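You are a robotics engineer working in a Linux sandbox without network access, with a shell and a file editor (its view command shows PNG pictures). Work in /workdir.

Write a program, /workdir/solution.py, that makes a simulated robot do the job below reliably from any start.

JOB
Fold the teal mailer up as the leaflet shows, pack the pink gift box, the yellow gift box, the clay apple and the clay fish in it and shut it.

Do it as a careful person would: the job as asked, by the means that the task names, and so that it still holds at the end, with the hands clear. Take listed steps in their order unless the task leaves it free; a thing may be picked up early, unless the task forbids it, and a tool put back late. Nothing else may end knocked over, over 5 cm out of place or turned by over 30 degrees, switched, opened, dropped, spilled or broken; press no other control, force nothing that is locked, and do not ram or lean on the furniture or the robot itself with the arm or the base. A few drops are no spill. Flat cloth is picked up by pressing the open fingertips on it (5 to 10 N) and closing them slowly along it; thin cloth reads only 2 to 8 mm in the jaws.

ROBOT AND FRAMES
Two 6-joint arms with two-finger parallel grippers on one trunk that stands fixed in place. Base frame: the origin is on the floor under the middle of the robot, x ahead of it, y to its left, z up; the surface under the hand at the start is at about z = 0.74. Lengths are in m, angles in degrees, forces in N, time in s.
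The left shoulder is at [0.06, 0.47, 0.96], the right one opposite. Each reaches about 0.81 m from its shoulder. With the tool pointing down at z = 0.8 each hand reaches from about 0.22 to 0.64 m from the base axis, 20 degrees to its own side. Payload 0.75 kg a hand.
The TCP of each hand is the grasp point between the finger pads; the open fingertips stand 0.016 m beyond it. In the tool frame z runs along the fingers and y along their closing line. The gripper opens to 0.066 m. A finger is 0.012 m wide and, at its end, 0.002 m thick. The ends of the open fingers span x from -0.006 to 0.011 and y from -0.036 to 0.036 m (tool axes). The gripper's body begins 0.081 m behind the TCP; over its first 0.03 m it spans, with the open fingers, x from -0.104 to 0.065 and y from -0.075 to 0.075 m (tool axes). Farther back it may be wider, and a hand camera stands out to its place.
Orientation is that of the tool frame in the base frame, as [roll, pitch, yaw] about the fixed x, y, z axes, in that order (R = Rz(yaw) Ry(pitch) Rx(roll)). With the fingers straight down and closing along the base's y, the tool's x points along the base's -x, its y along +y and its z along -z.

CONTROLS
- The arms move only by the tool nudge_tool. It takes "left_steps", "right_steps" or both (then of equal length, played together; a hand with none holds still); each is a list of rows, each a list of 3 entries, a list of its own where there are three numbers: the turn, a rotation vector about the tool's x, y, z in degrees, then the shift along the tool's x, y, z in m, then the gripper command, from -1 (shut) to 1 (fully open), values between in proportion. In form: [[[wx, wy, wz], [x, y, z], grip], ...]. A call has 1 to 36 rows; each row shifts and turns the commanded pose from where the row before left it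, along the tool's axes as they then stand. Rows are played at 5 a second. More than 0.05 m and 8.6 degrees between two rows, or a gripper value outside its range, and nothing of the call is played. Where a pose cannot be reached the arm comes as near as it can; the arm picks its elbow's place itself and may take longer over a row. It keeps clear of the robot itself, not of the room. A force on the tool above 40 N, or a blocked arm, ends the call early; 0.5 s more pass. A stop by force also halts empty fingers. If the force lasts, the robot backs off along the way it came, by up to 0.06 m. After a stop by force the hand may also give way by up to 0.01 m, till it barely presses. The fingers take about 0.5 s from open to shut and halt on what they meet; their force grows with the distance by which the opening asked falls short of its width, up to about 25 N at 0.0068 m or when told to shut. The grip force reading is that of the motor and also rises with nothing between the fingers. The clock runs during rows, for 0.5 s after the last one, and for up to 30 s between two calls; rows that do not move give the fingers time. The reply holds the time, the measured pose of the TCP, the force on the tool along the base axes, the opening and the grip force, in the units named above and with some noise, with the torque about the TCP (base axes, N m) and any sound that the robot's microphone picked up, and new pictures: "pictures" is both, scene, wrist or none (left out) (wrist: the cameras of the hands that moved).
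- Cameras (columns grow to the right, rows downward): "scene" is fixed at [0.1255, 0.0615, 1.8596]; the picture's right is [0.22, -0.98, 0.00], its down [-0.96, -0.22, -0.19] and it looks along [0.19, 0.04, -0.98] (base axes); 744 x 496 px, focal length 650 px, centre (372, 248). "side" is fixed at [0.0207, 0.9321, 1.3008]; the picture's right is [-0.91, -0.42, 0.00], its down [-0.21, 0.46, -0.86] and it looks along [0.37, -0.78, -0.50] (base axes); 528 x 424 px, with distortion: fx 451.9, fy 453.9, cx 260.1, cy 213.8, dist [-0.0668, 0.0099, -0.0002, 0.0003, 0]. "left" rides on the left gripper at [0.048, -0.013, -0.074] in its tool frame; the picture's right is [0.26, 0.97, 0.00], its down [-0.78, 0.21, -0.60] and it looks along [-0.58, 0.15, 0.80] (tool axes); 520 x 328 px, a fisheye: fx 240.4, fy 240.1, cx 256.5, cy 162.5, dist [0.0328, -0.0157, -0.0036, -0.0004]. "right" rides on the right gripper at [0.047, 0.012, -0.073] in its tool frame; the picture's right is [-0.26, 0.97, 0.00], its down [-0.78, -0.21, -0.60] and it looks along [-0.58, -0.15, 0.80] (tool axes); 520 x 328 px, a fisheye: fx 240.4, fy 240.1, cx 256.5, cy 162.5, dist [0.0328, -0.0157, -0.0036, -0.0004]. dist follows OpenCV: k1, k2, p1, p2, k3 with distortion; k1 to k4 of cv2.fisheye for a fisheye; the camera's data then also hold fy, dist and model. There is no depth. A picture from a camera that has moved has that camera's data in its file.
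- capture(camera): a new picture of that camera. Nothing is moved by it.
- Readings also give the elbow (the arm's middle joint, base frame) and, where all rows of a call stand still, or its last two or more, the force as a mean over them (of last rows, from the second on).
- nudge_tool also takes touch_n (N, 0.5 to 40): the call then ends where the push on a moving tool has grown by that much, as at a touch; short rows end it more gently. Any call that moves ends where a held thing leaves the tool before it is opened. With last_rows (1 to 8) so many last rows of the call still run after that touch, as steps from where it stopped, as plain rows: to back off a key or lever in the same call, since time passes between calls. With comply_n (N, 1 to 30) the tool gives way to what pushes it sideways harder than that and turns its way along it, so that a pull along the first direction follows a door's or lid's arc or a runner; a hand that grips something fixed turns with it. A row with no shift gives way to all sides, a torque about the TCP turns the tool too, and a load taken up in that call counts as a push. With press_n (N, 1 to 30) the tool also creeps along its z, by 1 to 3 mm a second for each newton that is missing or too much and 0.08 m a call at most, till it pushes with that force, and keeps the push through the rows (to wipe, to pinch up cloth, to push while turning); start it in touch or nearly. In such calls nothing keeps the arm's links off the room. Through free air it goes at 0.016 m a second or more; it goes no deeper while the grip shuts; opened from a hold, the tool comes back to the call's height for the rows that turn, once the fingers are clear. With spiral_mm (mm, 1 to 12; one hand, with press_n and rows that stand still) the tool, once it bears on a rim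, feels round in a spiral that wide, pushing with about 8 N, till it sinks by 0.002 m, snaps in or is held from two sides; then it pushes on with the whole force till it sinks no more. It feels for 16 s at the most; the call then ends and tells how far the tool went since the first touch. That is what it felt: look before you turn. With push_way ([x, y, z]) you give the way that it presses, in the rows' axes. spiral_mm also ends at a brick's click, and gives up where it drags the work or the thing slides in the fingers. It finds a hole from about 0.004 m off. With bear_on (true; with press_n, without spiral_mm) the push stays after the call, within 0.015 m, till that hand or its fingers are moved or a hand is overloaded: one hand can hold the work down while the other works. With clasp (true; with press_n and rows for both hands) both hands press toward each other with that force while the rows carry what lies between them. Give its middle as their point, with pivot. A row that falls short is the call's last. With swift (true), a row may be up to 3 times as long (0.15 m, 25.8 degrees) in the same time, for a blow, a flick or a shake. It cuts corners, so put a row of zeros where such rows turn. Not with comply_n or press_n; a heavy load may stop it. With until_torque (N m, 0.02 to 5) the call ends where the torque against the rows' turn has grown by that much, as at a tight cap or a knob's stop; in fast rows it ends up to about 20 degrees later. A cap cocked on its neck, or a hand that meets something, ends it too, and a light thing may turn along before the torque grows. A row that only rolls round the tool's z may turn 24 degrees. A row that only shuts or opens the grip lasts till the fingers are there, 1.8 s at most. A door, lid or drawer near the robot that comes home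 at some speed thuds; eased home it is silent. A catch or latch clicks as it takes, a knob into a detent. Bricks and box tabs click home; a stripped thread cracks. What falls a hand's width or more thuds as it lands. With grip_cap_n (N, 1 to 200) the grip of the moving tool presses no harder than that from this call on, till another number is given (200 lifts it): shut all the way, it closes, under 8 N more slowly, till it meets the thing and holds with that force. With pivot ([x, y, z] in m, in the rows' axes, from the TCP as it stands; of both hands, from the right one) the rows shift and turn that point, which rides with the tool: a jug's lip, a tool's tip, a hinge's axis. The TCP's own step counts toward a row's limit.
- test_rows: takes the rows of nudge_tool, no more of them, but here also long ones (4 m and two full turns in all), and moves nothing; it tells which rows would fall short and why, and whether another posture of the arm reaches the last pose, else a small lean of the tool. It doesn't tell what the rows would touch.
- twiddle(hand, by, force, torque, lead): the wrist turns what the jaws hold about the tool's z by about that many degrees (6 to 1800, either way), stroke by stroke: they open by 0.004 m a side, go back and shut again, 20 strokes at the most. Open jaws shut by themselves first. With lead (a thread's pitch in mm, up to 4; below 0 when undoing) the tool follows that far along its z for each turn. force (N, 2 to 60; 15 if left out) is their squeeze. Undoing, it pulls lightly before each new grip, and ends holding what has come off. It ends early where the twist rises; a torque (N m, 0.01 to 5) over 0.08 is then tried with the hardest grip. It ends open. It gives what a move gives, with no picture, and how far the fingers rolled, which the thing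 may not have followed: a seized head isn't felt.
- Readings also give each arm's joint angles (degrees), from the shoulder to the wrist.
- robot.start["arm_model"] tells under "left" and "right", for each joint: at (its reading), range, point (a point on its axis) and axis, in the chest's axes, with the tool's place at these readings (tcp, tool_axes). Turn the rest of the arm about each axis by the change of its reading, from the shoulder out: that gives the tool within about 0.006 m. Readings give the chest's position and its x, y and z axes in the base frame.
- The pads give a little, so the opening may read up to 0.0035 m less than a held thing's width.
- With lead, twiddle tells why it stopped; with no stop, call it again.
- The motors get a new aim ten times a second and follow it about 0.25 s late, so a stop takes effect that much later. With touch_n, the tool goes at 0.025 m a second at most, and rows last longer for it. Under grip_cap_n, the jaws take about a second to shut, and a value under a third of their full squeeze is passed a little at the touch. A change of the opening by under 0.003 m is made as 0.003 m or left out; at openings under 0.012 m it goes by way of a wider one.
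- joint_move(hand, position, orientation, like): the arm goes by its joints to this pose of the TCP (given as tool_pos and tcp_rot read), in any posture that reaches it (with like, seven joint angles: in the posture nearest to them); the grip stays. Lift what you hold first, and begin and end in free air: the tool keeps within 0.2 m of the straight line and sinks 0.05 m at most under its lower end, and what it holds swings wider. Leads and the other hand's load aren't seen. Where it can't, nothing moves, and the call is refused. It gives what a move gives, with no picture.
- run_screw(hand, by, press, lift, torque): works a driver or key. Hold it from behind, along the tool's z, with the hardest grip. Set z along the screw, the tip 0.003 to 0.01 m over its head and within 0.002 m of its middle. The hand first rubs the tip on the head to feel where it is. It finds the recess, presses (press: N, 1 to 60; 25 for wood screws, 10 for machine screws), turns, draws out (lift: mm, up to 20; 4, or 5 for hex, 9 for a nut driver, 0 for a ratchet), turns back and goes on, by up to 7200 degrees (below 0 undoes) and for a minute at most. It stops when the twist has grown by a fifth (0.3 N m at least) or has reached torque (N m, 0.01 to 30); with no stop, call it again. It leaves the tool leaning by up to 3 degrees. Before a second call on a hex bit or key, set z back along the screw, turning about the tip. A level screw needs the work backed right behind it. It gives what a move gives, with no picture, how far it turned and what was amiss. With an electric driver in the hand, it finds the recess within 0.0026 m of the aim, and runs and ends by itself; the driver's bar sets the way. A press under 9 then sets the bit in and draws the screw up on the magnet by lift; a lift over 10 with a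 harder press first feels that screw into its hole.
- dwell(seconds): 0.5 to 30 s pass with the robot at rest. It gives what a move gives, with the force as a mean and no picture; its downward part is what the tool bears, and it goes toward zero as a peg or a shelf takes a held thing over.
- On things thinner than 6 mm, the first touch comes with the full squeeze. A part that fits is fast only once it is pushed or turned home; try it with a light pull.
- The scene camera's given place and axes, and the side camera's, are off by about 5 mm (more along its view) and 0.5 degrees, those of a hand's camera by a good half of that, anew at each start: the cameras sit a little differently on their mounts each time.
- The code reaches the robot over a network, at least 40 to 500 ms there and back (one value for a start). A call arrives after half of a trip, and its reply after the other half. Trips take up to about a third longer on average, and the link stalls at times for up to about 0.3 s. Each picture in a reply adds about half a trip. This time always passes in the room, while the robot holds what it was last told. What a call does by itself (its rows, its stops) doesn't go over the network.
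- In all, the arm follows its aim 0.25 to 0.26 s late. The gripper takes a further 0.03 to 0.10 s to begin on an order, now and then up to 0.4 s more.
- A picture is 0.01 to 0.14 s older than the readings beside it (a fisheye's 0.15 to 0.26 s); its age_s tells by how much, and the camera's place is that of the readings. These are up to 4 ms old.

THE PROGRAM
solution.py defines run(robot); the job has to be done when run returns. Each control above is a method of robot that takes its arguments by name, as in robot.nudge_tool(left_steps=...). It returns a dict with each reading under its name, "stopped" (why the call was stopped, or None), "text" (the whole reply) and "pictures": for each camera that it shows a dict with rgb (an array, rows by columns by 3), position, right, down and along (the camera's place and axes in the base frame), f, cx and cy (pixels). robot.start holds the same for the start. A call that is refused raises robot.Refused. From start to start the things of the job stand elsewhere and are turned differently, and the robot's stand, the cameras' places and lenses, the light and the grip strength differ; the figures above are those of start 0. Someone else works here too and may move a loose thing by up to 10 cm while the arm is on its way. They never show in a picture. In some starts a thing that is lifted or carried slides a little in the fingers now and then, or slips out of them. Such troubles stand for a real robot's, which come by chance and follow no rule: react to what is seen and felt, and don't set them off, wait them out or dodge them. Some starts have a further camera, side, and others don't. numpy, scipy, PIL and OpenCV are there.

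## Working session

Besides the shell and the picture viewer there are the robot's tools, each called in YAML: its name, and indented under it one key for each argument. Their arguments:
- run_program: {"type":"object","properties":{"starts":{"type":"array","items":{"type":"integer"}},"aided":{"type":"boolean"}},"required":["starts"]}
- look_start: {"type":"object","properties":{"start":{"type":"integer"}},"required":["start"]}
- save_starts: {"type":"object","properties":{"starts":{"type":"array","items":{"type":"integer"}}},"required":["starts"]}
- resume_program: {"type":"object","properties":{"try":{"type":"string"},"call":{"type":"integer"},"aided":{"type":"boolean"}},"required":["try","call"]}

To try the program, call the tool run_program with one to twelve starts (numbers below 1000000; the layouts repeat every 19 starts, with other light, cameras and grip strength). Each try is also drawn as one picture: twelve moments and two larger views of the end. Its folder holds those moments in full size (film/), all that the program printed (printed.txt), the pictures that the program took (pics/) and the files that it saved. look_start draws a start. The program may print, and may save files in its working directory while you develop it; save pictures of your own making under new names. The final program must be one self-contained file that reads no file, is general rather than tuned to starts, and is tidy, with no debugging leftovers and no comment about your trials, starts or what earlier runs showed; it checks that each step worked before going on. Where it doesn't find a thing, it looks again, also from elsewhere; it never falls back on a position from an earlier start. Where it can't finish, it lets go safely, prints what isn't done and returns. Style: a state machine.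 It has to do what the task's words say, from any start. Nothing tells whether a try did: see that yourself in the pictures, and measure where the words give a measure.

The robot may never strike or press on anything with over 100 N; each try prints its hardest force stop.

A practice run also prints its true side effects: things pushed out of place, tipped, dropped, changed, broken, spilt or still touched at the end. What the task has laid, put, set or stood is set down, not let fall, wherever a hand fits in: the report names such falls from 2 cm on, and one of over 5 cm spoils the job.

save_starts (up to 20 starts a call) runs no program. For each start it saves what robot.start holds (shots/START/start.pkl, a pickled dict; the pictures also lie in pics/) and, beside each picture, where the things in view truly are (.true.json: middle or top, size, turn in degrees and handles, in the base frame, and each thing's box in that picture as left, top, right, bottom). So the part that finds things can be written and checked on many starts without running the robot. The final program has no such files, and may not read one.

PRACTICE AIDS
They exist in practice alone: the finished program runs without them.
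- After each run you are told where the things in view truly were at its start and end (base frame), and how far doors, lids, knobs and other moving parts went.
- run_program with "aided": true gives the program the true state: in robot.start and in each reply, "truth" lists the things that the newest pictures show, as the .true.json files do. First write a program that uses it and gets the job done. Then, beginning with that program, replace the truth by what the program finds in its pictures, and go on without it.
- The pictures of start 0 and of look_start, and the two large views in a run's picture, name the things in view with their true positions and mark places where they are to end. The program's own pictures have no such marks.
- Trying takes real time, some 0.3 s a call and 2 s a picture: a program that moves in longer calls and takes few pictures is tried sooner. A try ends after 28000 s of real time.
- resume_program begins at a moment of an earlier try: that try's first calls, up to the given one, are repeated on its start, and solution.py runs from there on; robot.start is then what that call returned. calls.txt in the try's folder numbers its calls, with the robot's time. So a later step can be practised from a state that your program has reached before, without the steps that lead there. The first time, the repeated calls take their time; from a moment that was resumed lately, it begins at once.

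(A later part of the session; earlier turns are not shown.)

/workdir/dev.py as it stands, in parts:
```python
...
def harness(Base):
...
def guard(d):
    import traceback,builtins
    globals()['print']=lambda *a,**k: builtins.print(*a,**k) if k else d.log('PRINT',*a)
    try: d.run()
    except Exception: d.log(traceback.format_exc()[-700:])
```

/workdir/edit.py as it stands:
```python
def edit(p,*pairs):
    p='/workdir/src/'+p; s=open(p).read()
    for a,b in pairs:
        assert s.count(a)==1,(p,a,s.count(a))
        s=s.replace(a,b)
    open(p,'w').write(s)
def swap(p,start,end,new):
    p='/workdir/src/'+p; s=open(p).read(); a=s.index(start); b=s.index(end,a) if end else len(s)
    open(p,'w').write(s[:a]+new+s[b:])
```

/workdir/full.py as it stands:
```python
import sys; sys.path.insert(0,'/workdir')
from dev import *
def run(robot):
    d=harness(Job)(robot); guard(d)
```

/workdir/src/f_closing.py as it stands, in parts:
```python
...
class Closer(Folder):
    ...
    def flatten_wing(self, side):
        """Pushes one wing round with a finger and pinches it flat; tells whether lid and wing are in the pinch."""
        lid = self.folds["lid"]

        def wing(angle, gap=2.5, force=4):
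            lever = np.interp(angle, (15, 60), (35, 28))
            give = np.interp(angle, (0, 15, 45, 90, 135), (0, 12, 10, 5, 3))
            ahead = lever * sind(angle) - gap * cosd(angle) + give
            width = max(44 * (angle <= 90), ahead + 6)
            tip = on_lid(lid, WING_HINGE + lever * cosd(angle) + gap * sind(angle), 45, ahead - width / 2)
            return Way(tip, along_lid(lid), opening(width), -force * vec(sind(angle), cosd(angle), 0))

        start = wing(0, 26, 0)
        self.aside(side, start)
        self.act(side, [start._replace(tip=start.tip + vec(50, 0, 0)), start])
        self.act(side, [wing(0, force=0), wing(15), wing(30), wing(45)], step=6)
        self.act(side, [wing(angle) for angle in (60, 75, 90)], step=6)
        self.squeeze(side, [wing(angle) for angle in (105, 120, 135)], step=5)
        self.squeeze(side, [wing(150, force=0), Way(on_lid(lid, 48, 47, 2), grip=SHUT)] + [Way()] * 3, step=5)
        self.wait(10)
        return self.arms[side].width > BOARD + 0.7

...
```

```bash
cd /workdir; grep -E "=====|LOOK|TRUE|flatten|swing|PRINT" runs/093_start264/log.txt | cut -c1-200
```

```text
549 ===== ('raise_lid', 1) t=1551
550 flatten_wi:65 R[238,-21,132] e[-2,-1,2] F[-1,1,-3] w44  
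551 flatten_wi:66 R[116,87,121] e[-1,-2,1] F[0,-3,-1] w44  
552 flatten_wi:67 R[94,27,101] e[-11,-10,2] F[0,0,-1] w44  
553 flatten_wi:68 R[77,29,100] e[-8,-5,2] F[0,3,-2] w44  
554 flatten_wi:69 R[64,40,103] e[0,5,4] F[2,-2,0] w30  
555 flatten_wi:70 R[50,46,105] e[2,5,2] F[-1,2,-1] w4  
557 swing_lid:85 R[51,85,104] e[3,4,1] F[0,0,5] w3  
559 swing_lid:87 R[50,69,108] e[2,4,1] F[1,-2,3] w3  
569 LOOK raise_lid:95 405 33 -89.5 K=89 F=91 lbe=90 lfe=90 li=90 lo=90 lt=90 lw=18 L=-2 rbe=90 rfe=90 ri=90 ro=90 rt=90 rw=106 T=60 mis0.05 
      TRUE M[400, 32, 741] y-90 t0 li=89 lo=90 lt=90 lw=18 L=-4 rbe=90 ri=90 ro=90 rt=90 rw=104 T=60 t=1609
569 ===== ('fold_flaps', -1) t=1609
576 flatten_wi:65 L[-238,-20,130] e[2,0,0] F[-2,3,-2] w44  
577 flatten_wi:66 L[-118,110,102] e[-1,-1,0] F[0,2,-2] w44  
578 flatten_wi:67 L[-101,52,105] e[4,-4,-1] F[-2,-1,-2] w44  
579 flatten_wi:68 L[-80,49,106] e[4,-4,0] F[-2,1,-2] w44  
580 flatten_wi:69 L[-65,59,107] e[-1,4,1] F[-1,2,-2] w30  
581 flatten_wi:70 L[-57,70,106] e[-9,8,-1] F[-4,0,0] w5  
585 swing_lid:85 L[-48,27,93] e[0,1,1] F[1,1,5] w4  
587 swing_lid:87 L[-48,36,101] e[0,-1,0] F[0,-1,0] w4  
601 LOOK fold_flaps:171 412 12 -87.6 K=92 F=91 lbe=90 lfe=90 li=90 lo=90 lt=90 lw=110 L=23 rbe=90 rfe=90 ri=90 ro=90 rt=90 rw=106 T=59 mis0.02 
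      TRUE M[406, 11, 741] y-88 t0 li=89 lo=90 lt=90 lw=104 L=24 ri=90 ro=90 rt=90 rw=103 T=60 t=1705
601 ===== ('tuck_in', 1) t=1705
624 LOOK press_home:146 418 18 -80.4 K=91 F=90 lbe=90 lfe=90 li=90 lo=90 lt=90 lw=109 L=86 rbe=90 rfe=90 ri=90 ro=90 rt=90 rw=106 T=87 mis0.00 
      TRUE M[412, 16, 741] y-81 t0 K=91 F=89 li=89 lo=90 lt=90 lw=103 L=92 ri=90 ro=90 rt=90 rw=103 T=88 t=1773
624 ===== None t=1773
```

```bash
cd /workdir && python3 - <<'P'
from edit import *
edit('f_closing.py',("np.interp(angle, (15, 60), (35, 28))","np.interp(angle, (15, 60, 90, 120), (35, 28, 30, 35))"),
("width > BOARD + 0.7","width > BOARD"))
P
grep -n "===== ('fold_flaps'" runs/091_start264/log.txt | head -2
cat > solution.py <<'P'
import sys; sys.path.insert(0,'/workdir')
from dev import *
def run(robot):
    d=harness(Job)(robot,('091_start262',446)); guard(d)
P
./bk
```

```text
424:480 ===== ('fold_flaps', 1) t=1341
455:518 ===== ('fold_flaps', -1) t=1452
next run 94
```

resume_program:
  try: "091_start262"
  call: 446
  aided: true

```text
start 262: the program ran to its end; ended at 1560 s after 98 calls; force stops 0; side effects: none; picture: runs/094_start262/film.png
truly, at the start (base frame, m): teal mailer middle [0.324, 0.02, 0.741], turned -108.0 degrees; pink gift box middle [0.319, -0.263, 0.749], turned -15.0 degrees; teal mailer inside top [0.328, 0.019, 0.743], turned -108.0 degrees; yellow gift box middle [0.422, -0.23, 0.749], turned -157.0 degrees; clay apple middle [0.462, 0.417, 0.749], turned 20.0 degrees; clay fish middle [0.333, 0.384, 0.75], turned 164.0 degrees; teal mailer right back ear middle [0.372, -0.117, 0.741], turned to 0.0 degrees (shut 90.0, open 0.0); teal mailer right outer wall middle [0.287, -0.097, 0.741], turned to -0.0 degrees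 (shut 90.0, open 0.0); teal mailer left inner wall middle [0.38, 0.199, 0.741], turned to 0.0 degrees (shut 90.0, open 0.0); teal mailer right wall top middle [0.277, -0.129, 0.741], turned to 0.0 degrees (shut 90.0, open 0.0); teal mailer left wall top middle [0.371, 0.169, 0.741], turned to 0.0 degrees (shut 90.0, open 0.0); teal mailer right inner wall middle [0.267, -0.159, 0.741], turned to 0.0 degrees (shut 90.0, open 0.0); teal mailer left front ear middle [0.275, 0.157, 0.741], turned to -0.0 degrees (shut 90.0, open 0.0); teal mailer left outer wall middle [0.361, 0.137, 0.741], turned to -0.0 degrees (shut 90.0, open 0.0); teal mailer back wall middle [0.408, -0.007, 0.741], turned to -0.0 degrees (shut 90.0, open 0.0); teal mailer right lid wing middle [0.461, -0.132, 0.741], turned to 0.0 degrees (shut 90.0, open 0.0)
truly, at the end (base frame, m): teal mailer middle [0.401, -0.004, 0.741], turned -79.0 degrees; pink gift box middle [0.432, -0.03, 0.752], turned 11.0 degrees; teal mailer inside top [0.405, -0.003, 0.743], turned -79.0 degrees; yellow gift box middle [0.389, -0.034, 0.752], turned 9.0 degrees; clay apple middle [0.426, 0.04, 0.752], turned -11.0 degrees; clay fish middle [0.375, 0.032, 0.753], turned -81.0 degrees; teal mailer left wall top middle [0.384, 0.085, 0.801], turned to 90.3 degrees (shut 90.0, open 0.0); teal mailer right wall top middle [0.418, -0.093, 0.8], turned to 90.7 degrees (shut 90.0, open 0.0); teal mailer left outer wall middle [0.384, 0.088, 0.771], turned to 89.5 degrees (shut 90.0, open 0.0); teal mailer right front ear middle [0.385, -0.099, 0.77], turned to 89.5 degrees (shut 90.0, open 0.0); teal mailer left back ear middle [0.416, 0.091, 0.769], turned to 89.5 degrees (shut 90.0, open 0.0); teal mailer left inner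 wall middle [0.385, 0.081, 0.771], turned to 89.0 degrees (shut 90.0, open 0.0); teal mailer left front ear middle [0.352, 0.079, 0.77], turned to 89.5 degrees (shut 90.0, open 0.0); teal mailer left lid wing middle [0.387, 0.072, 0.777], turned to 103.1 degrees (shut 90.0, open 0.0); teal mailer right outer wall middle [0.418, -0.096, 0.771], turned to 89.5 degrees (shut 90.0, open 0.0); teal mailer right inner wall middle [0.417, -0.089, 0.771], turned to 88.6 degrees (shut 90.0, open 0.0)
truly, parts that move: teal mailer right back ear turns from 90 (shut) to 0 (open) degrees: 0 at the start, -1.2 to 144.1 on the way, 89.5 at the end; teal mailer right outer wall turns from 90 (shut) to 0 (open) degrees: -0 at the start, -0 to 90.4 on the way, 89.5 at the end; teal mailer left inner wall turns from 90 (shut) to 0 (open) degrees: 0 at the start, 0 to 110.7 on the way, 89 at the end; teal mailer right wall top turns from 90 (shut) to 0 (open) degrees: 0 at the start, 0 to 113.3 on the way, 90.7 at the end; teal mailer left wall top turns from 90 (shut) to 0 (open) degrees: 0 at the start, 0 to 98 on the way, 90.3 at the end; teal mailer right inner wall turns from 90 (shut) to 0 (open) degrees: 0 at the start, 0 to 106.3 on the way, 88.6 at the end; teal mailer left front ear turns from 90 (shut) to 0 (open) degrees: -0 at the start, -0 to 144.2 on the way, 89.5 at the end; teal mailer left outer wall turns from 90 (shut) to 0 (open) degrees: -0 at the start, -0.1 to 90.4 on the way, 89.5 at the end
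```

```bash
cd /workdir && grep -E "=====|LOOK|TRUE|flatten|swing|PRINT" runs/094_start262/log.txt | cut -c1-170; cp full.py solution.py; ./bk
```

```text
446 ===== ('fold_flaps', 1) t=1276
461 flatten_wi:65 R[240,-20,131] e[0,0,1] F[1,2,-1] w44  
462 flatten_wi:66 R[117,107,104] e[0,-1,-3] F[-1,-3,-1] w44  
463 flatten_wi:67 R[104,49,103] e[-1,-3,-3] F[-1,5,-3] w44  
464 flatten_wi:68 R[83,45,104] e[-1,-2,-2] F[3,0,-2] w44  
465 flatten_wi:69 R[63,54,106] e[4,6,0] F[1,1,-1] w35  
466 flatten_wi:70 R[54,61,103] e[6,3,-4] F[6,-5,0] w6  
485 LOOK fold_flaps:171 392 3 -89.7 K=88 F=91 lbe=90 lfe=90 li=90 lo=90 lt=90 rbe=90 rfe=90 ri=90 ro=90 rt=90 rw=104 T=59 mis0.03 
      TRUE M[391, 2, 741] y-89 t0 lbe=90 lfe=90 li=89 lo=90 lt=90 lw=-1 rbe=90 rfe=90 ri=89 ro=90 rt=91 rw=103 T=60 t=1387
485 ===== ('fold_flaps', -1) t=1387
492 flatten_wi:65 L[-240,-21,130] e[0,-1,0] F[-1,-1,0] w43  
493 flatten_wi:66 L[-118,110,103] e[-1,-1,0] F[0,-2,0] w43  
494 flatten_wi:67 L[-103,54,106] e[3,-1,1] F[-1,5,-2] w43  
495 flatten_wi:68 L[-82,49,106] e[3,-1,0] F[0,4,-2] w43  
496 flatten_wi:69 L[-63,57,106] e[-4,5,0] F[-3,-1,-1] w36  
497 flatten_wi:70 L[-52,64,105] e[-4,3,-3] F[-1,2,-1] w7  
501 swing_lid:85 L[-52,27,87] e[-4,1,-5] F[1,1,2] w7  
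503 swing_lid:87 L[-50,36,95] e[-2,-1,-6] F[1,0,0] w6  
517 LOOK fold_flaps:171 393 -8 -88.7 K=90 F=91 lbe=90 lfe=90 li=90 lo=90 lt=90 lw=103 L=22 rbe=90 rfe=90 ri=90 ro=90 rt=90 rw=104 T=59 mis0.04 
      TRUE M[392, -9, 741] y-88 t0 lbe=90 lfe=90 lo=90 lt=90 lw=104 rbe=90 rfe=90 ri=89 ro=90 rt=91 rw=103 T=60 t=1484
517 ===== ('tuck_in', 1) t=1484
544 LOOK press_home:146 402 -3 -79.6 K=91 F=90 lbe=90 lfe=90 li=90 lo=90 lt=90 lw=103 L=87 rbe=90 rfe=90 ri=90 ro=90 rt=90 rw=104 T=87 mis0.00 
      TRUE M[401, -4, 741] y-79 t0 lbe=90 lfe=90 li=89 lo=90 lt=90 lw=103 rbe=90 rfe=90 ri=89 ro=90 rt=91 rw=103 t=1558
544 ===== None t=1558
next run 95
```

run_program:
  starts: [264,300,301,302,303,304,305,306,307,308,309,310]
  aided: true

```text
start 264: the program ran to its end; ended at 1629 s after 578 calls; force stops 0; side effects: none; picture: runs/095_start264/film.png
truly, at the start (base frame, m): teal mailer middle [0.34, 0.082, 0.741], turned -110.0 degrees; pink gift box middle [0.295, -0.238, 0.749], turned 57.0 degrees; teal mailer inside top [0.344, 0.081, 0.743], turned -110.0 degrees; yellow gift box middle [0.418, -0.233, 0.749], turned -142.0 degrees; clay apple middle [0.287, 0.298, 0.749], turned 106.0 degrees; clay fish middle [0.47, 0.326, 0.75], turned -51.0 degrees; teal mailer left inner wall middle [0.406, 0.258, 0.741], turned to 0.0 degrees (shut 90.0, open 0.0); teal mailer left wall top middle [0.394, 0.228, 0.741], turned to 0.0 degrees (shut 90.0, open 0.0); teal mailer left outer wall middle [0.383, 0.197, 0.741], turned to -0.0 degrees (shut 90.0, open 0.0); teal mailer left back ear middle [0.462, 0.16, 0.741], turned to 0.0 degrees (shut 90.0, open 0.0); teal mailer left front ear middle [0.299, 0.221, 0.741], turned to -0.0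 degrees (shut 90.0, open 0.0); teal mailer left lid wing middle [0.542, 0.118, 0.741], turned to 0.0 degrees (shut 90.0, open 0.0); teal mailer back wall middle [0.423, 0.051, 0.741], turned to -0.0 degrees (shut 90.0, open 0.0); mailer leaflet middle [0.699, 0.394, 0.873], turned -89.0 degrees; teal mailer right wall top middle [0.286, -0.064, 0.741], turned to 0.0 degrees (shut 90.0, open 0.0); teal mailer right outer wall middle [0.297, -0.033, 0.741], turned to -0.0 degrees (shut 90.0, open 0.0)
truly, at the end (base frame, m): teal mailer middle [0.405, -0.006, 0.741], turned -80.0 degrees; pink gift box middle [0.435, -0.031, 0.752], turned -169.0 degrees; teal mailer inside top [0.409, -0.005, 0.743], turned -80.0 degrees; yellow gift box middle [0.392, -0.035, 0.752], turned 11.0 degrees; clay apple middle [0.427, 0.037, 0.752], turned -4.0 degrees; clay fish middle [0.381, 0.03, 0.753], turned -83.0 degrees; teal mailer left wall top middle [0.389, 0.083, 0.801], turned to 86.6 degrees (shut 90.0, open 0.0); teal mailer right wall top middle [0.421, -0.095, 0.801], turned to 90.0 degrees (shut 90.0, open 0.0); teal mailer left outer wall middle [0.388, 0.086, 0.771], turned to 89.5 degrees (shut 90.0, open 0.0); teal mailer right front ear middle [0.388, -0.101, 0.77], turned to 89.5 degrees (shut 90.0, open 0.0); teal mailer left inner wall middle [0.39, 0.079, 0.772], turned to 92.6 degrees (shut 90.0, open 0.0); teal mailer left front ear middle [0.356, 0.077, 0.77], turned to 89.5 degrees (shut 90.0, open 0.0); teal mailer left back ear middle [0.421, 0.088, 0.769], turned to 89.5 degrees (shut 90.0, open 0.0); teal mailer left lid wing middle [0.392, 0.07, 0.777], turned to 103.2 degrees (shut 90.0, open 0.0); teal mailer right outer wall middle [0.421,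 -0.098, 0.771], turned to 89.5 degrees (shut 90.0, open 0.0); teal mailer right inner wall middle [0.42, -0.091, 0.771], turned to 89.3 degrees (shut 90.0, open 0.0)
truly, parts that move: teal mailer left inner wall turns from 90 (shut) to 0 (open) degrees: 0 at the start, 0 to 110.5 on the way, 92.6 at the end; teal mailer left wall top turns from 90 (shut) to 0 (open) degrees: 0 at the start, 0 to 94.7 on the way, 86.6 at the end; teal mailer left outer wall turns from 90 (shut) to 0 (open) degrees: -0 at the start, -0 to 90.4 on the way, 89.5 at the end; teal mailer left back ear turns from 90 (shut) to 0 (open) degrees: 0 at the start, -4.9 to 154.3 on the way, 89.5 at the end; teal mailer left front ear turns from 90 (shut) to 0 (open) degrees: -0 at the start, -2.4 to 143.6 on the way, 89.5 at the end; teal mailer left lid wing turns from 90 (shut) to 0 (open) degrees: 0 at the start, -5.3 to 172 on the way, 103.2 at the end; teal mailer back wall turns from 90 (shut) to 0 (open) degrees: -0 at the start, -0.4 to 91.3 on the way, 90.9 at the end; teal mailer right wall top turns from 90 (shut) to 0 (open) degrees: 0 at the start, 0 to 112.9 on the way, 90 at the end

start 300: the program ran to its end; ended at 1628 s after 592 calls; force stops 0; side effects: none; picture: runs/095_start300/film.png
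truly, at the start (base frame, m): teal mailer middle [0.324, 0.02, 0.741], turned -108.0 degrees; pink gift box middle [0.319, -0.263, 0.749], turned -15.0 degrees; teal mailer inside top [0.327, 0.019, 0.743], turned -108.0 degrees; yellow gift box middle [0.422, -0.23, 0.749], turned -157.0 degrees; clay apple middle [0.462, 0.417, 0.749], turned 20.0 degrees; clay fish middle [0.333, 0.384, 0.75], turned 164.0 degrees; teal mailer left inner wall middle [0.38, 0.2, 0.741], turned to 0.0 degrees (shut 90.0, open 0.0); teal mailer left wall top middle [0.371, 0.169, 0.741], turned to 0.0 degrees (shut 90.0, open 0.0); teal mailer left outer wall middle [0.361, 0.137, 0.741], turned to -0.0 degrees (shut 90.0, open 0.0); teal mailer left back ear middle [0.442, 0.105, 0.741], turned to 0.0 degrees (shut 90.0, open 0.0); mailer leaflet middle [0.655, 0.365, 0.873], turned -93.0 degrees; teal mailer left front ear middle [0.275, 0.157, 0.741], turned to -0.0 degrees (shut 90.0, open 0.0); teal mailer right outer wall middle [0.287, -0.097, 0.741], turned to -0.0 degrees (shut 90.0, open 0.0); teal mailer left lid wing middle [0.523, 0.066, 0.741], turned to 0.0 degrees (shut 90.0, open 0.0); teal mailer right wall top middle [0.277, -0.129, 0.741], turned to 0.0 degrees (shut 90.0, open 0.0); teal mailer right inner wall middle [0.267, -0.159, 0.741], turned to 0.0 degrees (shut 90.0, open 0.0)
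truly, at the end (base frame, m): teal mailer middle [0.411, -0.003, 0.741], turned -79.0 degrees; pink gift box middle [0.449, -0.03, 0.752], turned 10.0 degrees; teal mailer inside top [0.415, -0.003, 0.743], turned -79.0 degrees; yellow gift box middle [0.402, -0.034, 0.752], turned 9.0 degrees; clay apple middle [0.438, 0.038, 0.752], turned -25.0 degrees; clay fish middle [0.386, 0.032, 0.753], turned -82.0 degrees; teal mailer left wall top middle [0.395, 0.085, 0.801], turned to 88.0 degrees (shut 90.0, open 0.0); teal mailer right wall top middle [0.428, -0.092, 0.801], turned to 85.7 degrees (shut 90.0, open 0.0); teal mailer left outer wall middle [0.394, 0.089, 0.771], turned to 89.5 degrees (shut 90.0, open 0.0); teal mailer left inner wall middle [0.395, 0.082, 0.772], turned to 91.3 degrees (shut 90.0, open 0.0); teal mailer left front ear middle [0.362, 0.079, 0.77], turned to 89.5 degrees (shut 90.0, open 0.0); teal mailer left back ear middle [0.427, 0.091, 0.769], turned to 89.5 degrees (shut 90.0, open 0.0); teal mailer right front ear middle [0.396, -0.098, 0.77], turned to 89.5 degrees (shut 90.0, open 0.0); teal mailer left lid wing middle [0.398, 0.073, 0.777], turned to 103.2 degrees (shut 90.0, open 0.0); teal mailer right outer wall middle [0.429, -0.095, 0.771], turned to 89.5 degrees (shut 90.0, open 0.0); teal mailer right inner wall middle [0.427, -0.088, 0.772], turned to 93.6 degrees (shut 90.0, open 0.0)
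truly, parts that move: teal mailer left inner wall turns from 90 (shut) to 0 (open) degrees: 0 at the start, 0 to 110.3 on the way, 91.3 at the end; teal mailer left wall top turns from 90 (shut) to 0 (open) degrees: 0 at the start, 0 to 93 on the way, 88 at the end; teal mailer left outer wall turns from 90 (shut) to 0 (open) degrees: -0 at the start, -0 to 90.4 on the way, 89.5 at the end; teal mailer left back ear turns from 90 (shut) to 0 (open) degrees: 0 at the start, -7.6 to 150.7 on the way, 89.5 at the end; teal mailer left front ear turns from 90 (shut) to 0 (open) degrees: -0 at the start, -0 to 143.5 on the way, 89.5 at the end; teal mailer right outer wall turns from 90 (shut) to 0 (open) degrees: -0 at the start, -0 to 90.4 on the way, 89.5 at the end; teal mailer left lid wing turns from 90 (shut) to 0 (open) degrees: 0 at the start, -7.8 to 172 on the way, 103.2 at the end; teal mailer right wall top turns from 90 (shut) to 0 (open) degrees: 0 at the start, 0 to 113.8 on the way, 85.7 at the end

start 301: the program ran to its end; ended at 1446 s after 570 calls; force stops 0; side effects: none; picture: runs/095_start301/film.png
truly, at the start (base frame, m): teal mailer middle [0.371, 0.041, 0.741], turned -53.0 degrees; pink gift box middle [0.325, -0.202, 0.749], turned -48.0 degrees; teal mailer inside top [0.375, 0.043, 0.743], turned -53.0 degrees; yellow gift box middle [0.449, -0.263, 0.749], turned 71.0 degrees; clay apple middle [0.441, 0.424, 0.749], turned -122.0 degrees; clay fish middle [0.401, 0.333, 0.75], turned -168.0 degrees; teal mailer right front ear middle [0.371, -0.104, 0.741], turned to -0.0 degrees (shut 90.0, open 0.0); teal mailer front wall middle [0.301, -0.012, 0.741], turned to 0.0 degrees (shut 90.0, open 0.0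); teal mailer right outer wall middle [0.445, -0.057, 0.741], turned to -0.0 degrees (shut 90.0, open 0.0); teal mailer right wall top middle [0.465, -0.084, 0.741], turned to 0.0 degrees (shut 90.0, open 0.0); teal mailer right inner wall middle [0.484, -0.109, 0.741], turned to 0.0 degrees (shut 90.0, open 0.0); teal mailer right back ear middle [0.511, 0.001, 0.741], turned to 0.0 degrees (shut 90.0, open 0.0); teal mailer left lid wing middle [0.45, 0.23, 0.741], turned to 0.0 degrees (shut 90.0, open 0.0); teal mailer left front ear middle [0.232, 0.081, 0.741], turned to -0.0 degrees (shut 90.0, open 0.0); teal mailer left back ear middle [0.371, 0.186, 0.741], turned to 0.0 degrees (shut 90.0, open 0.0); teal mailer back wall middle [0.442, 0.094, 0.741], turned to -0.0 degrees (shut 90.0, open 0.0)
truly, at the end (base frame, m): teal mailer middle [0.402, -0.007, 0.741], turned -81.0 degrees; pink gift box middle [0.435, -0.036, 0.752], turned 11.0 degrees; teal mailer inside top [0.405, -0.007, 0.743], turned -81.0 degrees; yellow gift box middle [0.387, -0.038, 0.752], turned -171.0 degrees; clay apple middle [0.428, 0.032, 0.752], turned 149.0 degrees; clay fish middle [0.379, 0.027, 0.753], turned 95.0 degrees; teal mailer left wall top middle [0.387, 0.082, 0.801], turned to 89.3 degrees (shut 90.0, open 0.0); teal mailer right wall top middle [0.416, -0.096, 0.8], turned to 93.8 degrees (shut 90.0, open 0.0); teal mailer left outer wall middle [0.386, 0.085, 0.771], turned to 89.5 degrees (shut 90.0, open 0.0); teal mailer right front ear middle [0.384, -0.102, 0.77], turned to 89.5 degrees (shut 90.0, open 0.0); teal mailer left inner wall middle [0.387, 0.078, 0.772], turned to 90.1 degrees (shut 90.0, open 0.0); teal mailer left back ear middle [0.419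, 0.087, 0.769], turned to 89.5 degrees (shut 90.0, open 0.0); teal mailer left front ear middle [0.354, 0.076, 0.77], turned to 89.5 degrees (shut 90.0, open 0.0); teal mailer left lid wing middle [0.389, 0.069, 0.777], turned to 103.2 degrees (shut 90.0, open 0.0); teal mailer right outer wall middle [0.417, -0.1, 0.771], turned to 89.6 degrees (shut 90.0, open 0.0); teal mailer right inner wall middle [0.416, -0.093, 0.771], turned to 86.0 degrees (shut 90.0, open 0.0)
truly, parts that move: teal mailer right front ear turns from 90 (shut) to 0 (open) degrees: -0 at the start, -11.1 to 147.4 on the way, 89.5 at the end; teal mailer front wall turns from 90 (shut) to 0 (open) degrees: 0 at the start, 0 to 140.1 on the way, 89.4 at the end; teal mailer right outer wall turns from 90 (shut) to 0 (open) degrees: -0 at the start, -0 to 90 on the way, 89.6 at the end; teal mailer right wall top turns from 90 (shut) to 0 (open) degrees: 0 at the start, 0 to 113.5 on the way, 93.8 at the end; teal mailer right inner wall turns from 90 (shut) to 0 (open) degrees: 0 at the start, 0 to 109.2 on the way, 86 at the end; teal mailer right back ear turns from 90 (shut) to 0 (open) degrees: 0 at the start, -1.2 to 151.8 on the way, 89.5 at the end; teal mailer left lid wing turns from 90 (shut) to 0 (open) degrees: 0 at the start, -5.5 to 172 on the way, 103.2 at the end; teal mailer left front ear turns from 90 (shut) to 0 (open) degrees: -0 at the start, -11.1 to 143.8 on the way, 89.5 at the end

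start 302: the program ran to its end; ended at 1457 s after 575 calls; force stops 0; side effects: none; picture: runs/095_start302/film.png
truly, at the start (base frame, m): teal mailer middle [0.34, 0.082, 0.741], turned -110.0 degrees; pink gift box middle [0.295, -0.238, 0.749], turned 57.0 degrees; teal mailer inside top [0.344, 0.08, 0.743], turned -110.0 degrees; yellow gift box middle [0.418, -0.233, 0.749], turned -142.0 degrees; clay apple middle [0.287, 0.298, 0.749], turned 106.0 degrees; clay fish middle [0.47, 0.326, 0.75], turned -51.0 degrees; teal mailer left inner wall middle [0.406, 0.258, 0.741], turned to 0.0 degrees (shut 90.0, open 0.0); teal mailer left wall top middle [0.394, 0.228, 0.741], turned to 0.0 degrees (shut 90.0, open 0.0); teal mailer left outer wall middle [0.383, 0.197, 0.741], turned to -0.0 degrees (shut 90.0, open 0.0); teal mailer left front ear middle [0.299, 0.221, 0.741], turned to -0.0 degrees (shut 90.0, open 0.0); teal mailer left back ear middle [0.462, 0.16, 0.741], turned to 0.0 degrees (shut 90.0, open 0.0); teal mailer front wall middle [0.257, 0.113, 0.741], turned to 0.0 degrees (shut 90.0, open 0.0); teal mailer left lid wing middle [0.542, 0.118, 0.741], turned to 0.0 degrees (shut 90.0, open 0.0); teal mailer back wall middle [0.423, 0.051, 0.741], turned to -0.0 degrees (shut 90.0, open 0.0); teal mailer right wall top middle [0.286, -0.064, 0.741], turned to 0.0 degrees (shut 90.0, open 0.0); teal mailer right inner wall middle [0.274, -0.095, 0.741], turned to 0.0 degrees (shut 90.0, open 0.0)
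truly, at the end (base frame, m): teal mailer middle [0.409, -0.005, 0.741], turned -80.0 degrees; pink gift box middle [0.441, -0.032, 0.752], turned -169.0 degrees; teal mailer inside top [0.412, -0.005, 0.743], turned -80.0 degrees; yellow gift box middle [0.394, -0.034, 0.752], turned 8.0 degrees; clay apple middle [0.436, 0.039, 0.752], turned -10.0 degrees; clay fish middle [0.387, 0.032, 0.753], turned -83.0 degrees; teal mailer left wall top middle [0.394, 0.084, 0.8], turned to 90.8 degrees (shut 90.0, open 0.0); teal mailer right wall top middle [0.424, -0.094, 0.801], turned to 86.0 degrees (shut 90.0, open 0.0); teal mailer left outer wall middle [0.393, 0.087, 0.771], turned to 89.5 degrees (shut 90.0, open 0.0); teal mailer right front ear middle [0.391, -0.1, 0.77], turned to 89.5 degrees (shut 90.0, open 0.0); teal mailer left inner wall middle [0.394, 0.08, 0.771], turned to 88.5 degrees (shut 90.0, open 0.0); teal mailer left front ear middle [0.361, 0.078, 0.77], turned to 89.5 degrees (shut 90.0, open 0.0); teal mailer left back ear middle [0.425, 0.089, 0.769], turned to 89.5 degrees (shut 90.0, open 0.0); teal mailer right outer wall middle [0.424, -0.098, 0.771], turned to 89.5 degrees (shut 90.0, open 0.0); teal mailer left lid wing middle [0.396, 0.071, 0.777], turned to 103.2 degrees (shut 90.0, open 0.0); teal mailer right inner wall middle [0.423, -0.091, 0.772], turned to 93.3 degrees (shut 90.0, open 0.0)
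truly, parts that move: teal mailer left inner wall turns from 90 (shut) to 0 (open) degrees: 0 at the start, 0 to 110.5 on the way, 88.5 at the end; teal mailer left wall top turns from 90 (shut) to 0 (open) degrees: 0 at the start, 0 to 101.2 on the way, 90.8 at the end; teal mailer left outer wall turns from 90 (shut) to 0 (open) degrees: -0 at the start, -0 to 90 on the way, 89.5 at the end; teal mailer left front ear turns from 90 (shut) to 0 (open) degrees: -0 at the start, -16 to 142.6 on the way, 89.5 at the end; teal mailer left back ear turns from 90 (shut) to 0 (open) degrees: 0 at the start, -4.3 to 157.2 on the way, 89.5 at the end; teal mailer front wall turns from 90 (shut) to 0 (open) degrees: 0 at the start, 0 to 142 on the way, 89.3 at the end; teal mailer left lid wing turns from 90 (shut) to 0 (open) degrees: 0 at the start, -4.7 to 172 on the way, 103.2 at the end; teal mailer back wall turns from 90 (shut) to 0 (open) degrees: -0 at the start, -0.3 to 91.3 on the way, 91.1 at the end

start 303: the program ran to its end; ended at 1495 s after 577 calls; force stops 0; side effects: none; picture: runs/095_start303/film.png
truly, at the start (base frame, m): teal mailer middle [0.274, -0.018, 0.741], turned -84.0 degrees; pink gift box middle [0.345, -0.35, 0.749], turned -4.0 degrees; teal mailer inside top [0.278, -0.018, 0.743], turned -84.0 degrees; yellow gift box middle [0.246, -0.304, 0.749], turned 23.0 degrees; clay apple middle [0.337, 0.325, 0.749], turned 31.0 degrees; clay fish middle [0.405, 0.235, 0.75], turned 6.0 degrees; teal mailer left back ear middle [0.348, 0.106, 0.741], turned to 0.0 degrees (shut 90.0, open 0.0); teal mailer left outer wall middle [0.261, 0.104, 0.741], turned to -0.0 degrees (shut 90.0, open 0.0); teal mailer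 left wall top middle [0.257, 0.137, 0.741], turned to 0.0 degrees (shut 90.0, open 0.0); teal mailer left lid wing middle [0.438, 0.104, 0.741], turned to 0.0 degrees (shut 90.0, open 0.0); teal mailer left inner wall middle [0.254, 0.169, 0.741], turned to 0.0 degrees (shut 90.0, open 0.0); teal mailer back wall middle [0.362, -0.009, 0.741], turned to -0.0 degrees (shut 90.0, open 0.0); teal mailer lid middle [0.448, 0.0, 0.741], turned to -0.0 degrees (shut 90.0, open 0.0); teal mailer left front ear middle [0.175, 0.088, 0.741], turned to -0.0 degrees (shut 90.0, open 0.0); teal mailer right wall top middle [0.29, -0.173, 0.741], turned to 0.0 degrees (shut 90.0, open 0.0); teal mailer front wall middle [0.186, -0.028, 0.741], turned to 0.0 degrees (shut 90.0, open 0.0)
truly, at the end (base frame, m): teal mailer middle [0.415, 0.004, 0.741], turned -78.0 degrees; pink gift box middle [0.449, -0.023, 0.752], turned -168.0 degrees; teal mailer inside top [0.419, 0.005, 0.743], turned -78.0 degrees; yellow gift box middle [0.401, -0.027, 0.752], turned 12.0 degrees; clay apple middle [0.439, 0.046, 0.752], turned -113.0 degrees; clay fish middle [0.39, 0.039, 0.753], turned -81.0 degrees; teal mailer left wall top middle [0.396, 0.092, 0.801], turned to 88.3 degrees (shut 90.0, open 0.0); teal mailer left outer wall middle [0.396, 0.096, 0.771], turned to 89.5 degrees (shut 90.0, open 0.0); teal mailer right wall top middle [0.433, -0.084, 0.801], turned to 86.0 degrees (shut 90.0, open 0.0); teal mailer left inner wall middle [0.397, 0.089, 0.772], turned to 91.0 degrees (shut 90.0, open 0.0); teal mailer left front ear middle [0.364, 0.085, 0.77], turned to 89.5 degrees (shut 90.0, open 0.0); teal mailer left back ear middle [0.428, 0.099, 0.769], turned to 89.5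 degrees (shut 90.0, open 0.0); teal mailer left lid wing middle [0.399, 0.08, 0.777], turned to 103.2 degrees (shut 90.0, open 0.0); teal mailer right front ear middle [0.401, -0.091, 0.77], turned to 89.5 degrees (shut 90.0, open 0.0); teal mailer right outer wall middle [0.434, -0.087, 0.771], turned to 89.5 degrees (shut 90.0, open 0.0); teal mailer right inner wall middle [0.433, -0.08, 0.772], turned to 93.3 degrees (shut 90.0, open 0.0)
truly, parts that move: teal mailer left back ear turns from 90 (shut) to 0 (open) degrees: 0 at the start, -6.3 to 147.4 on the way, 89.5 at the end; teal mailer left outer wall turns from 90 (shut) to 0 (open) degrees: -0 at the start, -0.1 to 90.4 on the way, 89.5 at the end; teal mailer left wall top turns from 90 (shut) to 0 (open) degrees: 0 at the start, 0 to 101.7 on the way, 88.3 at the end; teal mailer left lid wing turns from 90 (shut) to 0 (open) degrees: 0 at the start, -3.8 to 172 on the way, 103.2 at the end; teal mailer left inner wall turns from 90 (shut) to 0 (open) degrees: 0 at the start, 0 to 109.2 on the way, 91 at the end; teal mailer back wall turns from 90 (shut) to 0 (open) degrees: -0 at the start, -0.3 to 91.3 on the way, 91 at the end; teal mailer lid turns from 90 (shut) to 0 (open) degrees: -0 at the start, -23.7 to 91.4 on the way, 91.4 at the end; teal mailer left front ear turns from 90 (shut) to 0 (open) degrees: -0 at the start, -3.9 to 145.5 on the way, 89.5 at the end

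start 304: the program ran to its end; ended at 1379 s after 557 calls; force stops 0; side effects: none; picture: runs/095_start304/film.png
truly, at the start (base frame, m): teal mailer middle [0.28, 0.13, 0.741], turned -118.0 degrees; pink gift box middle [0.339, -0.322, 0.749], turned 116.0 degrees; teal mailer inside top [0.284, 0.128, 0.743], turned -118.0 degrees; yellow gift box middle [0.466, -0.186, 0.749], turned -135.0 degrees; clay apple middle [0.237, 0.473, 0.749], turned 124.0 degrees; clay fish middle [0.394, 0.474, 0.75], turned -27.0 degrees; teal mailer right lid wing middle [0.388, -0.044, 0.741], turned to 0.0 degrees (shut 90.0, open 0.0); teal mailer right back ear middle [0.303, -0.014, 0.741], turned to 0.0 degrees (shut 90.0, open 0.0); teal mailer left inner wall middle [0.368, 0.296, 0.741], turned to 0.0 degrees (shut 90.0, open 0.0); teal mailer lid middle [0.436, 0.048, 0.741], turned to -0.0 degrees (shut 90.0, open 0.0); teal mailer left wall top middle [0.353, 0.268, 0.741], turned to 0.0 degrees (shut 90.0, open 0.0); teal mailer back wall middle [0.359, 0.088, 0.741], turned to -0.0 degrees (shut 90.0, open 0.0); teal mailer right outer wall middle [0.223, 0.021, 0.741], turned to -0.0 degrees (shut 90.0, open 0.0); mailer leaflet middle [0.632, 0.422, 0.873], turned -80.0 degrees; teal mailer right wall top middle [0.208, -0.008, 0.741], turned to 0.0 degrees (shut 90.0, open 0.0); teal mailer right inner wall middle [0.192, -0.036, 0.741], turned to 0.0 degrees (shut 90.0, open 0.0)
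truly, at the end (base frame, m): teal mailer middle [0.406, -0.004, 0.741], turned -81.0 degrees; pink gift box middle [0.444, -0.031, 0.752], turned -172.0 degrees; teal mailer inside top [0.41, -0.003, 0.743], turned -81.0 degrees; yellow gift box middle [0.392, -0.032, 0.752], turned 8.0 degrees; clay apple middle [0.432, 0.036, 0.752], turned -47.0 degrees; clay fish middle [0.385, 0.031, 0.753], turned 95.0 degrees; teal mailer left wall top middle [0.392, 0.085, 0.801], turned to 89.1 degrees (shut 90.0, open 0.0); teal mailer right wall top middle [0.42, -0.093, 0.801], turned to 87.4 degrees (shut 90.0, open 0.0); teal mailer left outer wall middle [0.391, 0.088, 0.771], turned to 89.5 degrees (shut 90.0, open 0.0); teal mailer left inner wall middle [0.392, 0.081, 0.772], turned to 90.2 degrees (shut 90.0, open 0.0); teal mailer left front ear middle [0.359, 0.08, 0.77], turned to 89.5 degrees (shut 90.0, open 0.0); teal mailer right front ear middle [0.387, -0.098, 0.77], turned to 89.5 degrees (shut 90.0, open 0.0); teal mailer left back ear middle [0.424, 0.09, 0.769], turned to 89.5 degrees (shut 90.0, open 0.0); teal mailer left lid wing middle [0.394, 0.072, 0.777], turned to 103.2 degrees (shut 90.0, open 0.0); teal mailer right outer wall middle [0.42, -0.096, 0.771], turned to 89.5 degrees (shut 90.0, open 0.0); teal mailer right inner wall middle [0.419, -0.089, 0.772], turned to 91.8 degrees (shut 90.0, open 0.0)
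truly, parts that move: teal mailer right lid wing turns from 90 (shut) to 0 (open) degrees: 0 at the start, -15.1 to 172 on the way, 102.5 at the end; teal mailer right back ear turns from 90 (shut) to 0 (open) degrees: 0 at the start, -1.1 to 152.5 on the way, 89.5 at the end; teal mailer left inner wall turns from 90 (shut) to 0 (open) degrees: 0 at the start, 0 to 110.9 on the way, 90.2 at the end; teal mailer lid turns from 90 (shut) to 0 (open) degrees: -0 at the start, -24.6 to 91.5 on the way, 91.5 at the end; teal mailer left wall top turns from 90 (shut) to 0 (open) degrees: 0 at the start, 0 to 97.7 on the way, 89.1 at the end; teal mailer back wall turns from 90 (shut) to 0 (open) degrees: -0 at the start, -0.4 to 91.3 on the way, 90.8 at the end; teal mailer right outer wall turns from 90 (shut) to 0 (open) degrees: -0 at the start, -0 to 90.3 on the way, 89.5 at the end; teal mailer right wall top turns from 90 (shut) to 0 (open) degrees: 0 at the start, 0 to 112.2 on the way, 87.4 at the end

start 305: the program ran to its end; ended at 1660 s after 576 calls; force stops 0; side effects: none; picture: runs/095_start305/film.png
truly, at the start (base frame, m): teal mailer middle [0.312, -0.005, 0.741], turned -74.0 degrees; pink gift box middle [0.491, -0.186, 0.749], turned -25.0 degrees; teal mailer inside top [0.315, -0.004, 0.743], turned -74.0 degrees; yellow gift box middle [0.315, -0.309, 0.749], turned -174.0 degrees; clay apple middle [0.486, 0.245, 0.749], turned 130.0 degrees; clay fish middle [0.306, 0.339, 0.75], turned -48.0 degrees; teal mailer right outer wall middle [0.345, -0.124, 0.741], turned to -0.0 degrees (shut 90.0, open 0.0); teal mailer right wall top middle [0.355, -0.155, 0.741], turned to 0.0 degrees (shut 90.0, open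 0.0); teal mailer right front ear middle [0.26, -0.141, 0.741], turned to -0.0 degrees (shut 90.0, open 0.0); teal mailer right inner wall middle [0.363, -0.186, 0.741], turned to 0.0 degrees (shut 90.0, open 0.0); teal mailer right back ear middle [0.427, -0.093, 0.741], turned to 0.0 degrees (shut 90.0, open 0.0); teal mailer left back ear middle [0.363, 0.13, 0.741], turned to 0.0 degrees (shut 90.0, open 0.0); teal mailer front wall middle [0.227, -0.03, 0.741], turned to 0.0 degrees (shut 90.0, open 0.0); teal mailer left inner wall middle [0.26, 0.175, 0.741], turned to 0.0 degrees (shut 90.0, open 0.0); teal mailer back wall middle [0.397, 0.019, 0.741], turned to -0.0 degrees (shut 90.0, open 0.0); teal mailer left wall top middle [0.268, 0.144, 0.741], turned to 0.0 degrees (shut 90.0, open 0.0)
truly, at the end (base frame, m): teal mailer middle [0.41, -0.007, 0.741], turned -80.0 degrees; pink gift box middle [0.439, -0.029, 0.752], turned 9.0 degrees; teal mailer inside top [0.414, -0.006, 0.743], turned -80.0 degrees; yellow gift box middle [0.395, -0.034, 0.752], turned 8.0 degrees; clay apple middle [0.434, 0.036, 0.752], turned 8.0 degrees; clay fish middle [0.387, 0.03, 0.753], turned 96.0 degrees; teal mailer left wall top middle [0.394, 0.082, 0.801], turned to 85.7 degrees (shut 90.0, open 0.0); teal mailer right wall top middle [0.425, -0.096, 0.8], turned to 94.3 degrees (shut 90.0, open 0.0); teal mailer right front ear middle [0.393, -0.102, 0.77], turned to 89.5 degrees (shut 90.0, open 0.0); teal mailer left outer wall middle [0.393, 0.085, 0.771], turned to 89.5 degrees (shut 90.0, open 0.0); teal mailer left inner wall middle [0.395, 0.078, 0.772], turned to 93.5 degrees (shut 90.0, open 0.0); teal mailer left front ear middle [0.361, 0.076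, 0.77], turned to 89.5 degrees (shut 90.0, open 0.0); teal mailer left back ear middle [0.426, 0.087, 0.769], turned to 89.5 degrees (shut 90.0, open 0.0); teal mailer right outer wall middle [0.426, -0.099, 0.771], turned to 89.6 degrees (shut 90.0, open 0.0); teal mailer left lid wing middle [0.397, 0.069, 0.777], turned to 103.2 degrees (shut 90.0, open 0.0); teal mailer right inner wall middle [0.425, -0.092, 0.771], turned to 85.6 degrees (shut 90.0, open 0.0)
truly, parts that move: teal mailer right outer wall turns from 90 (shut) to 0 (open) degrees: -0 at the start, -0 to 90 on the way, 89.6 at the end; teal mailer right wall top turns from 90 (shut) to 0 (open) degrees: 0 at the start, 0 to 112.9 on the way, 94.3 at the end; teal mailer right front ear turns from 90 (shut) to 0 (open) degrees: -0 at the start, -0 to 145.7 on the way, 89.5 at the end; teal mailer right inner wall turns from 90 (shut) to 0 (open) degrees: 0 at the start, 0 to 109.8 on the way, 85.6 at the end; teal mailer right back ear turns from 90 (shut) to 0 (open) degrees: 0 at the start, -1.2 to 148.1 on the way, 89.5 at the end; teal mailer left back ear turns from 90 (shut) to 0 (open) degrees: 0 at the start, -5.9 to 149.4 on the way, 89.5 at the end; teal mailer front wall turns from 90 (shut) to 0 (open) degrees: 0 at the start, 0 to 132.7 on the way, 89.4 at the end; teal mailer left inner wall turns from 90 (shut) to 0 (open) degrees: 0 at the start, 0 to 110.3 on the way, 93.5 at the end

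start 306: the program ran to its end; ended at 1415 s after 581 calls; force stops 0; side effects: none; picture: runs/095_start306/film.png
truly, at the start (base frame, m): teal mailer middle [0.316, 0.062, 0.741], turned -120.0 degrees; pink gift box middle [0.375, -0.287, 0.749], turned -160.0 degrees; teal mailer inside top [0.32, 0.06, 0.743], turned -120.0 degrees; yellow gift box middle [0.33, -0.212, 0.749], turned 97.0 degrees; clay apple middle [0.475, 0.3, 0.749], turned 95.0 degrees; clay fish middle [0.383, 0.331, 0.75], turned 42.0 degrees; teal mailer right outer wall middle [0.255, -0.045, 0.741], turned to -0.0 degrees (shut 90.0, open 0.0); teal mailer right wall top middle [0.239, -0.073, 0.741], turned to 0.0 degrees (shut 90.0, open 0.0); teal mailer right back ear middle [0.334, -0.082, 0.741], turned to 0.0 degrees (shut 90.0, open 0.0); teal mailer right inner wall middle [0.223, -0.101, 0.741], turned to 0.0 degrees (shut 90.0, open 0.0); teal mailer right front ear middle [0.183, 0.005, 0.741], turned to -0.0 degrees (shut 90.0, open 0.0); teal mailer back wall middle [0.393, 0.018, 0.741], turned to -0.0 degrees (shut 90.0, open 0.0); teal mailer left front ear middle [0.299, 0.206, 0.741], turned to -0.0 degrees (shut 90.0, open 0.0); teal mailer left outer wall middle [0.378, 0.169, 0.741], turned to -0.0 degrees (shut 90.0, open 0.0); teal mailer right lid wing middle [0.418, -0.116, 0.741], turned to 0.0 degrees (shut 90.0, open 0.0); teal mailer left wall top middle [0.394, 0.197, 0.741], turned to 0.0 degrees (shut 90.0, open 0.0)
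truly, at the end (base frame, m): teal mailer middle [0.417, -0.01, 0.741], turned -80.0 degrees; pink gift box middle [0.446, -0.034, 0.752], turned 10.0 degrees; teal mailer inside top [0.42, -0.009, 0.743], turned -80.0 degrees; yellow gift box middle [0.4, -0.039, 0.752], turned -170.0 degrees; clay apple middle [0.444, 0.034, 0.752], turned -8.0 degrees; clay fish middle [0.397, 0.028, 0.753], turned -82.0 degrees; teal mailer left wall top middle [0.401, 0.079, 0.8], turned to 90.8 degrees (shut 90.0, open 0.0); teal mailer right wall top middle [0.432, -0.099, 0.801], turned to 87.9 degrees (shut 90.0, open 0.0); teal mailer right front ear middle [0.4, -0.104, 0.77], turned to 89.5 degrees (shut 90.0, open 0.0); teal mailer left outer wall middle [0.4, 0.082, 0.771], turned to 89.5 degrees (shut 90.0, open 0.0); teal mailer left front ear middle [0.368, 0.073, 0.77], turned to 89.5 degrees (shut 90.0, open 0.0); teal mailer right outer wall middle [0.433, -0.102, 0.771], turned to 89.5 degrees (shut 90.0, open 0.0); teal mailer left inner wall middle [0.401, 0.075, 0.771], turned to 88.5 degrees (shut 90.0, open 0.0); teal mailer left back ear middle [0.433, 0.084, 0.769], turned to 89.5 degrees (shut 90.0, open 0.0); teal mailer left lid wing middle [0.403, 0.066, 0.777], turned to 103.2 degrees (shut 90.0, open 0.0); teal mailer right inner wall middle [0.432, -0.095, 0.772], turned to 91.4 degrees (shut 90.0, open 0.0)
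truly, parts that move: teal mailer right outer wall turns from 90 (shut) to 0 (open) degrees: -0 at the start, -0 to 89.9 on the way, 89.5 at the end; teal mailer right wall top turns from 90 (shut) to 0 (open) degrees: 0 at the start, 0 to 111.5 on the way, 87.9 at the end; teal mailer right back ear turns from 90 (shut) to 0 (open) degrees: 0 at the start, -1.2 to 146.1 on the way, 89.5 at the end; teal mailer right inner wall turns from 90 (shut) to 0 (open) degrees: 0 at the start, 0 to 108.8 on the way, 91.4 at the end; teal mailer right front ear turns from 90 (shut) to 0 (open) degrees: -0 at the start, -5.3 to 145.4 on the way, 89.5 at the end; teal mailer back wall turns from 90 (shut) to 0 (open) degrees: -0 at the start, -0.4 to 91.3 on the way, 90.9 at the end; teal mailer left front ear turns from 90 (shut) to 0 (open) degrees: -0 at the start, -5.3 to 141.7 on the way, 89.5 at the end; teal mailer left outer wall turns from 90 (shut) to 0 (open) degrees: -0 at the start, -0 to 90.2 on the way, 89.5 at the end

start 307: the program ran to its end; ended at 1887 s after 707 calls; force stops 1, the hardest at 40 N; side effects: none; picture: runs/095_start307/film.png
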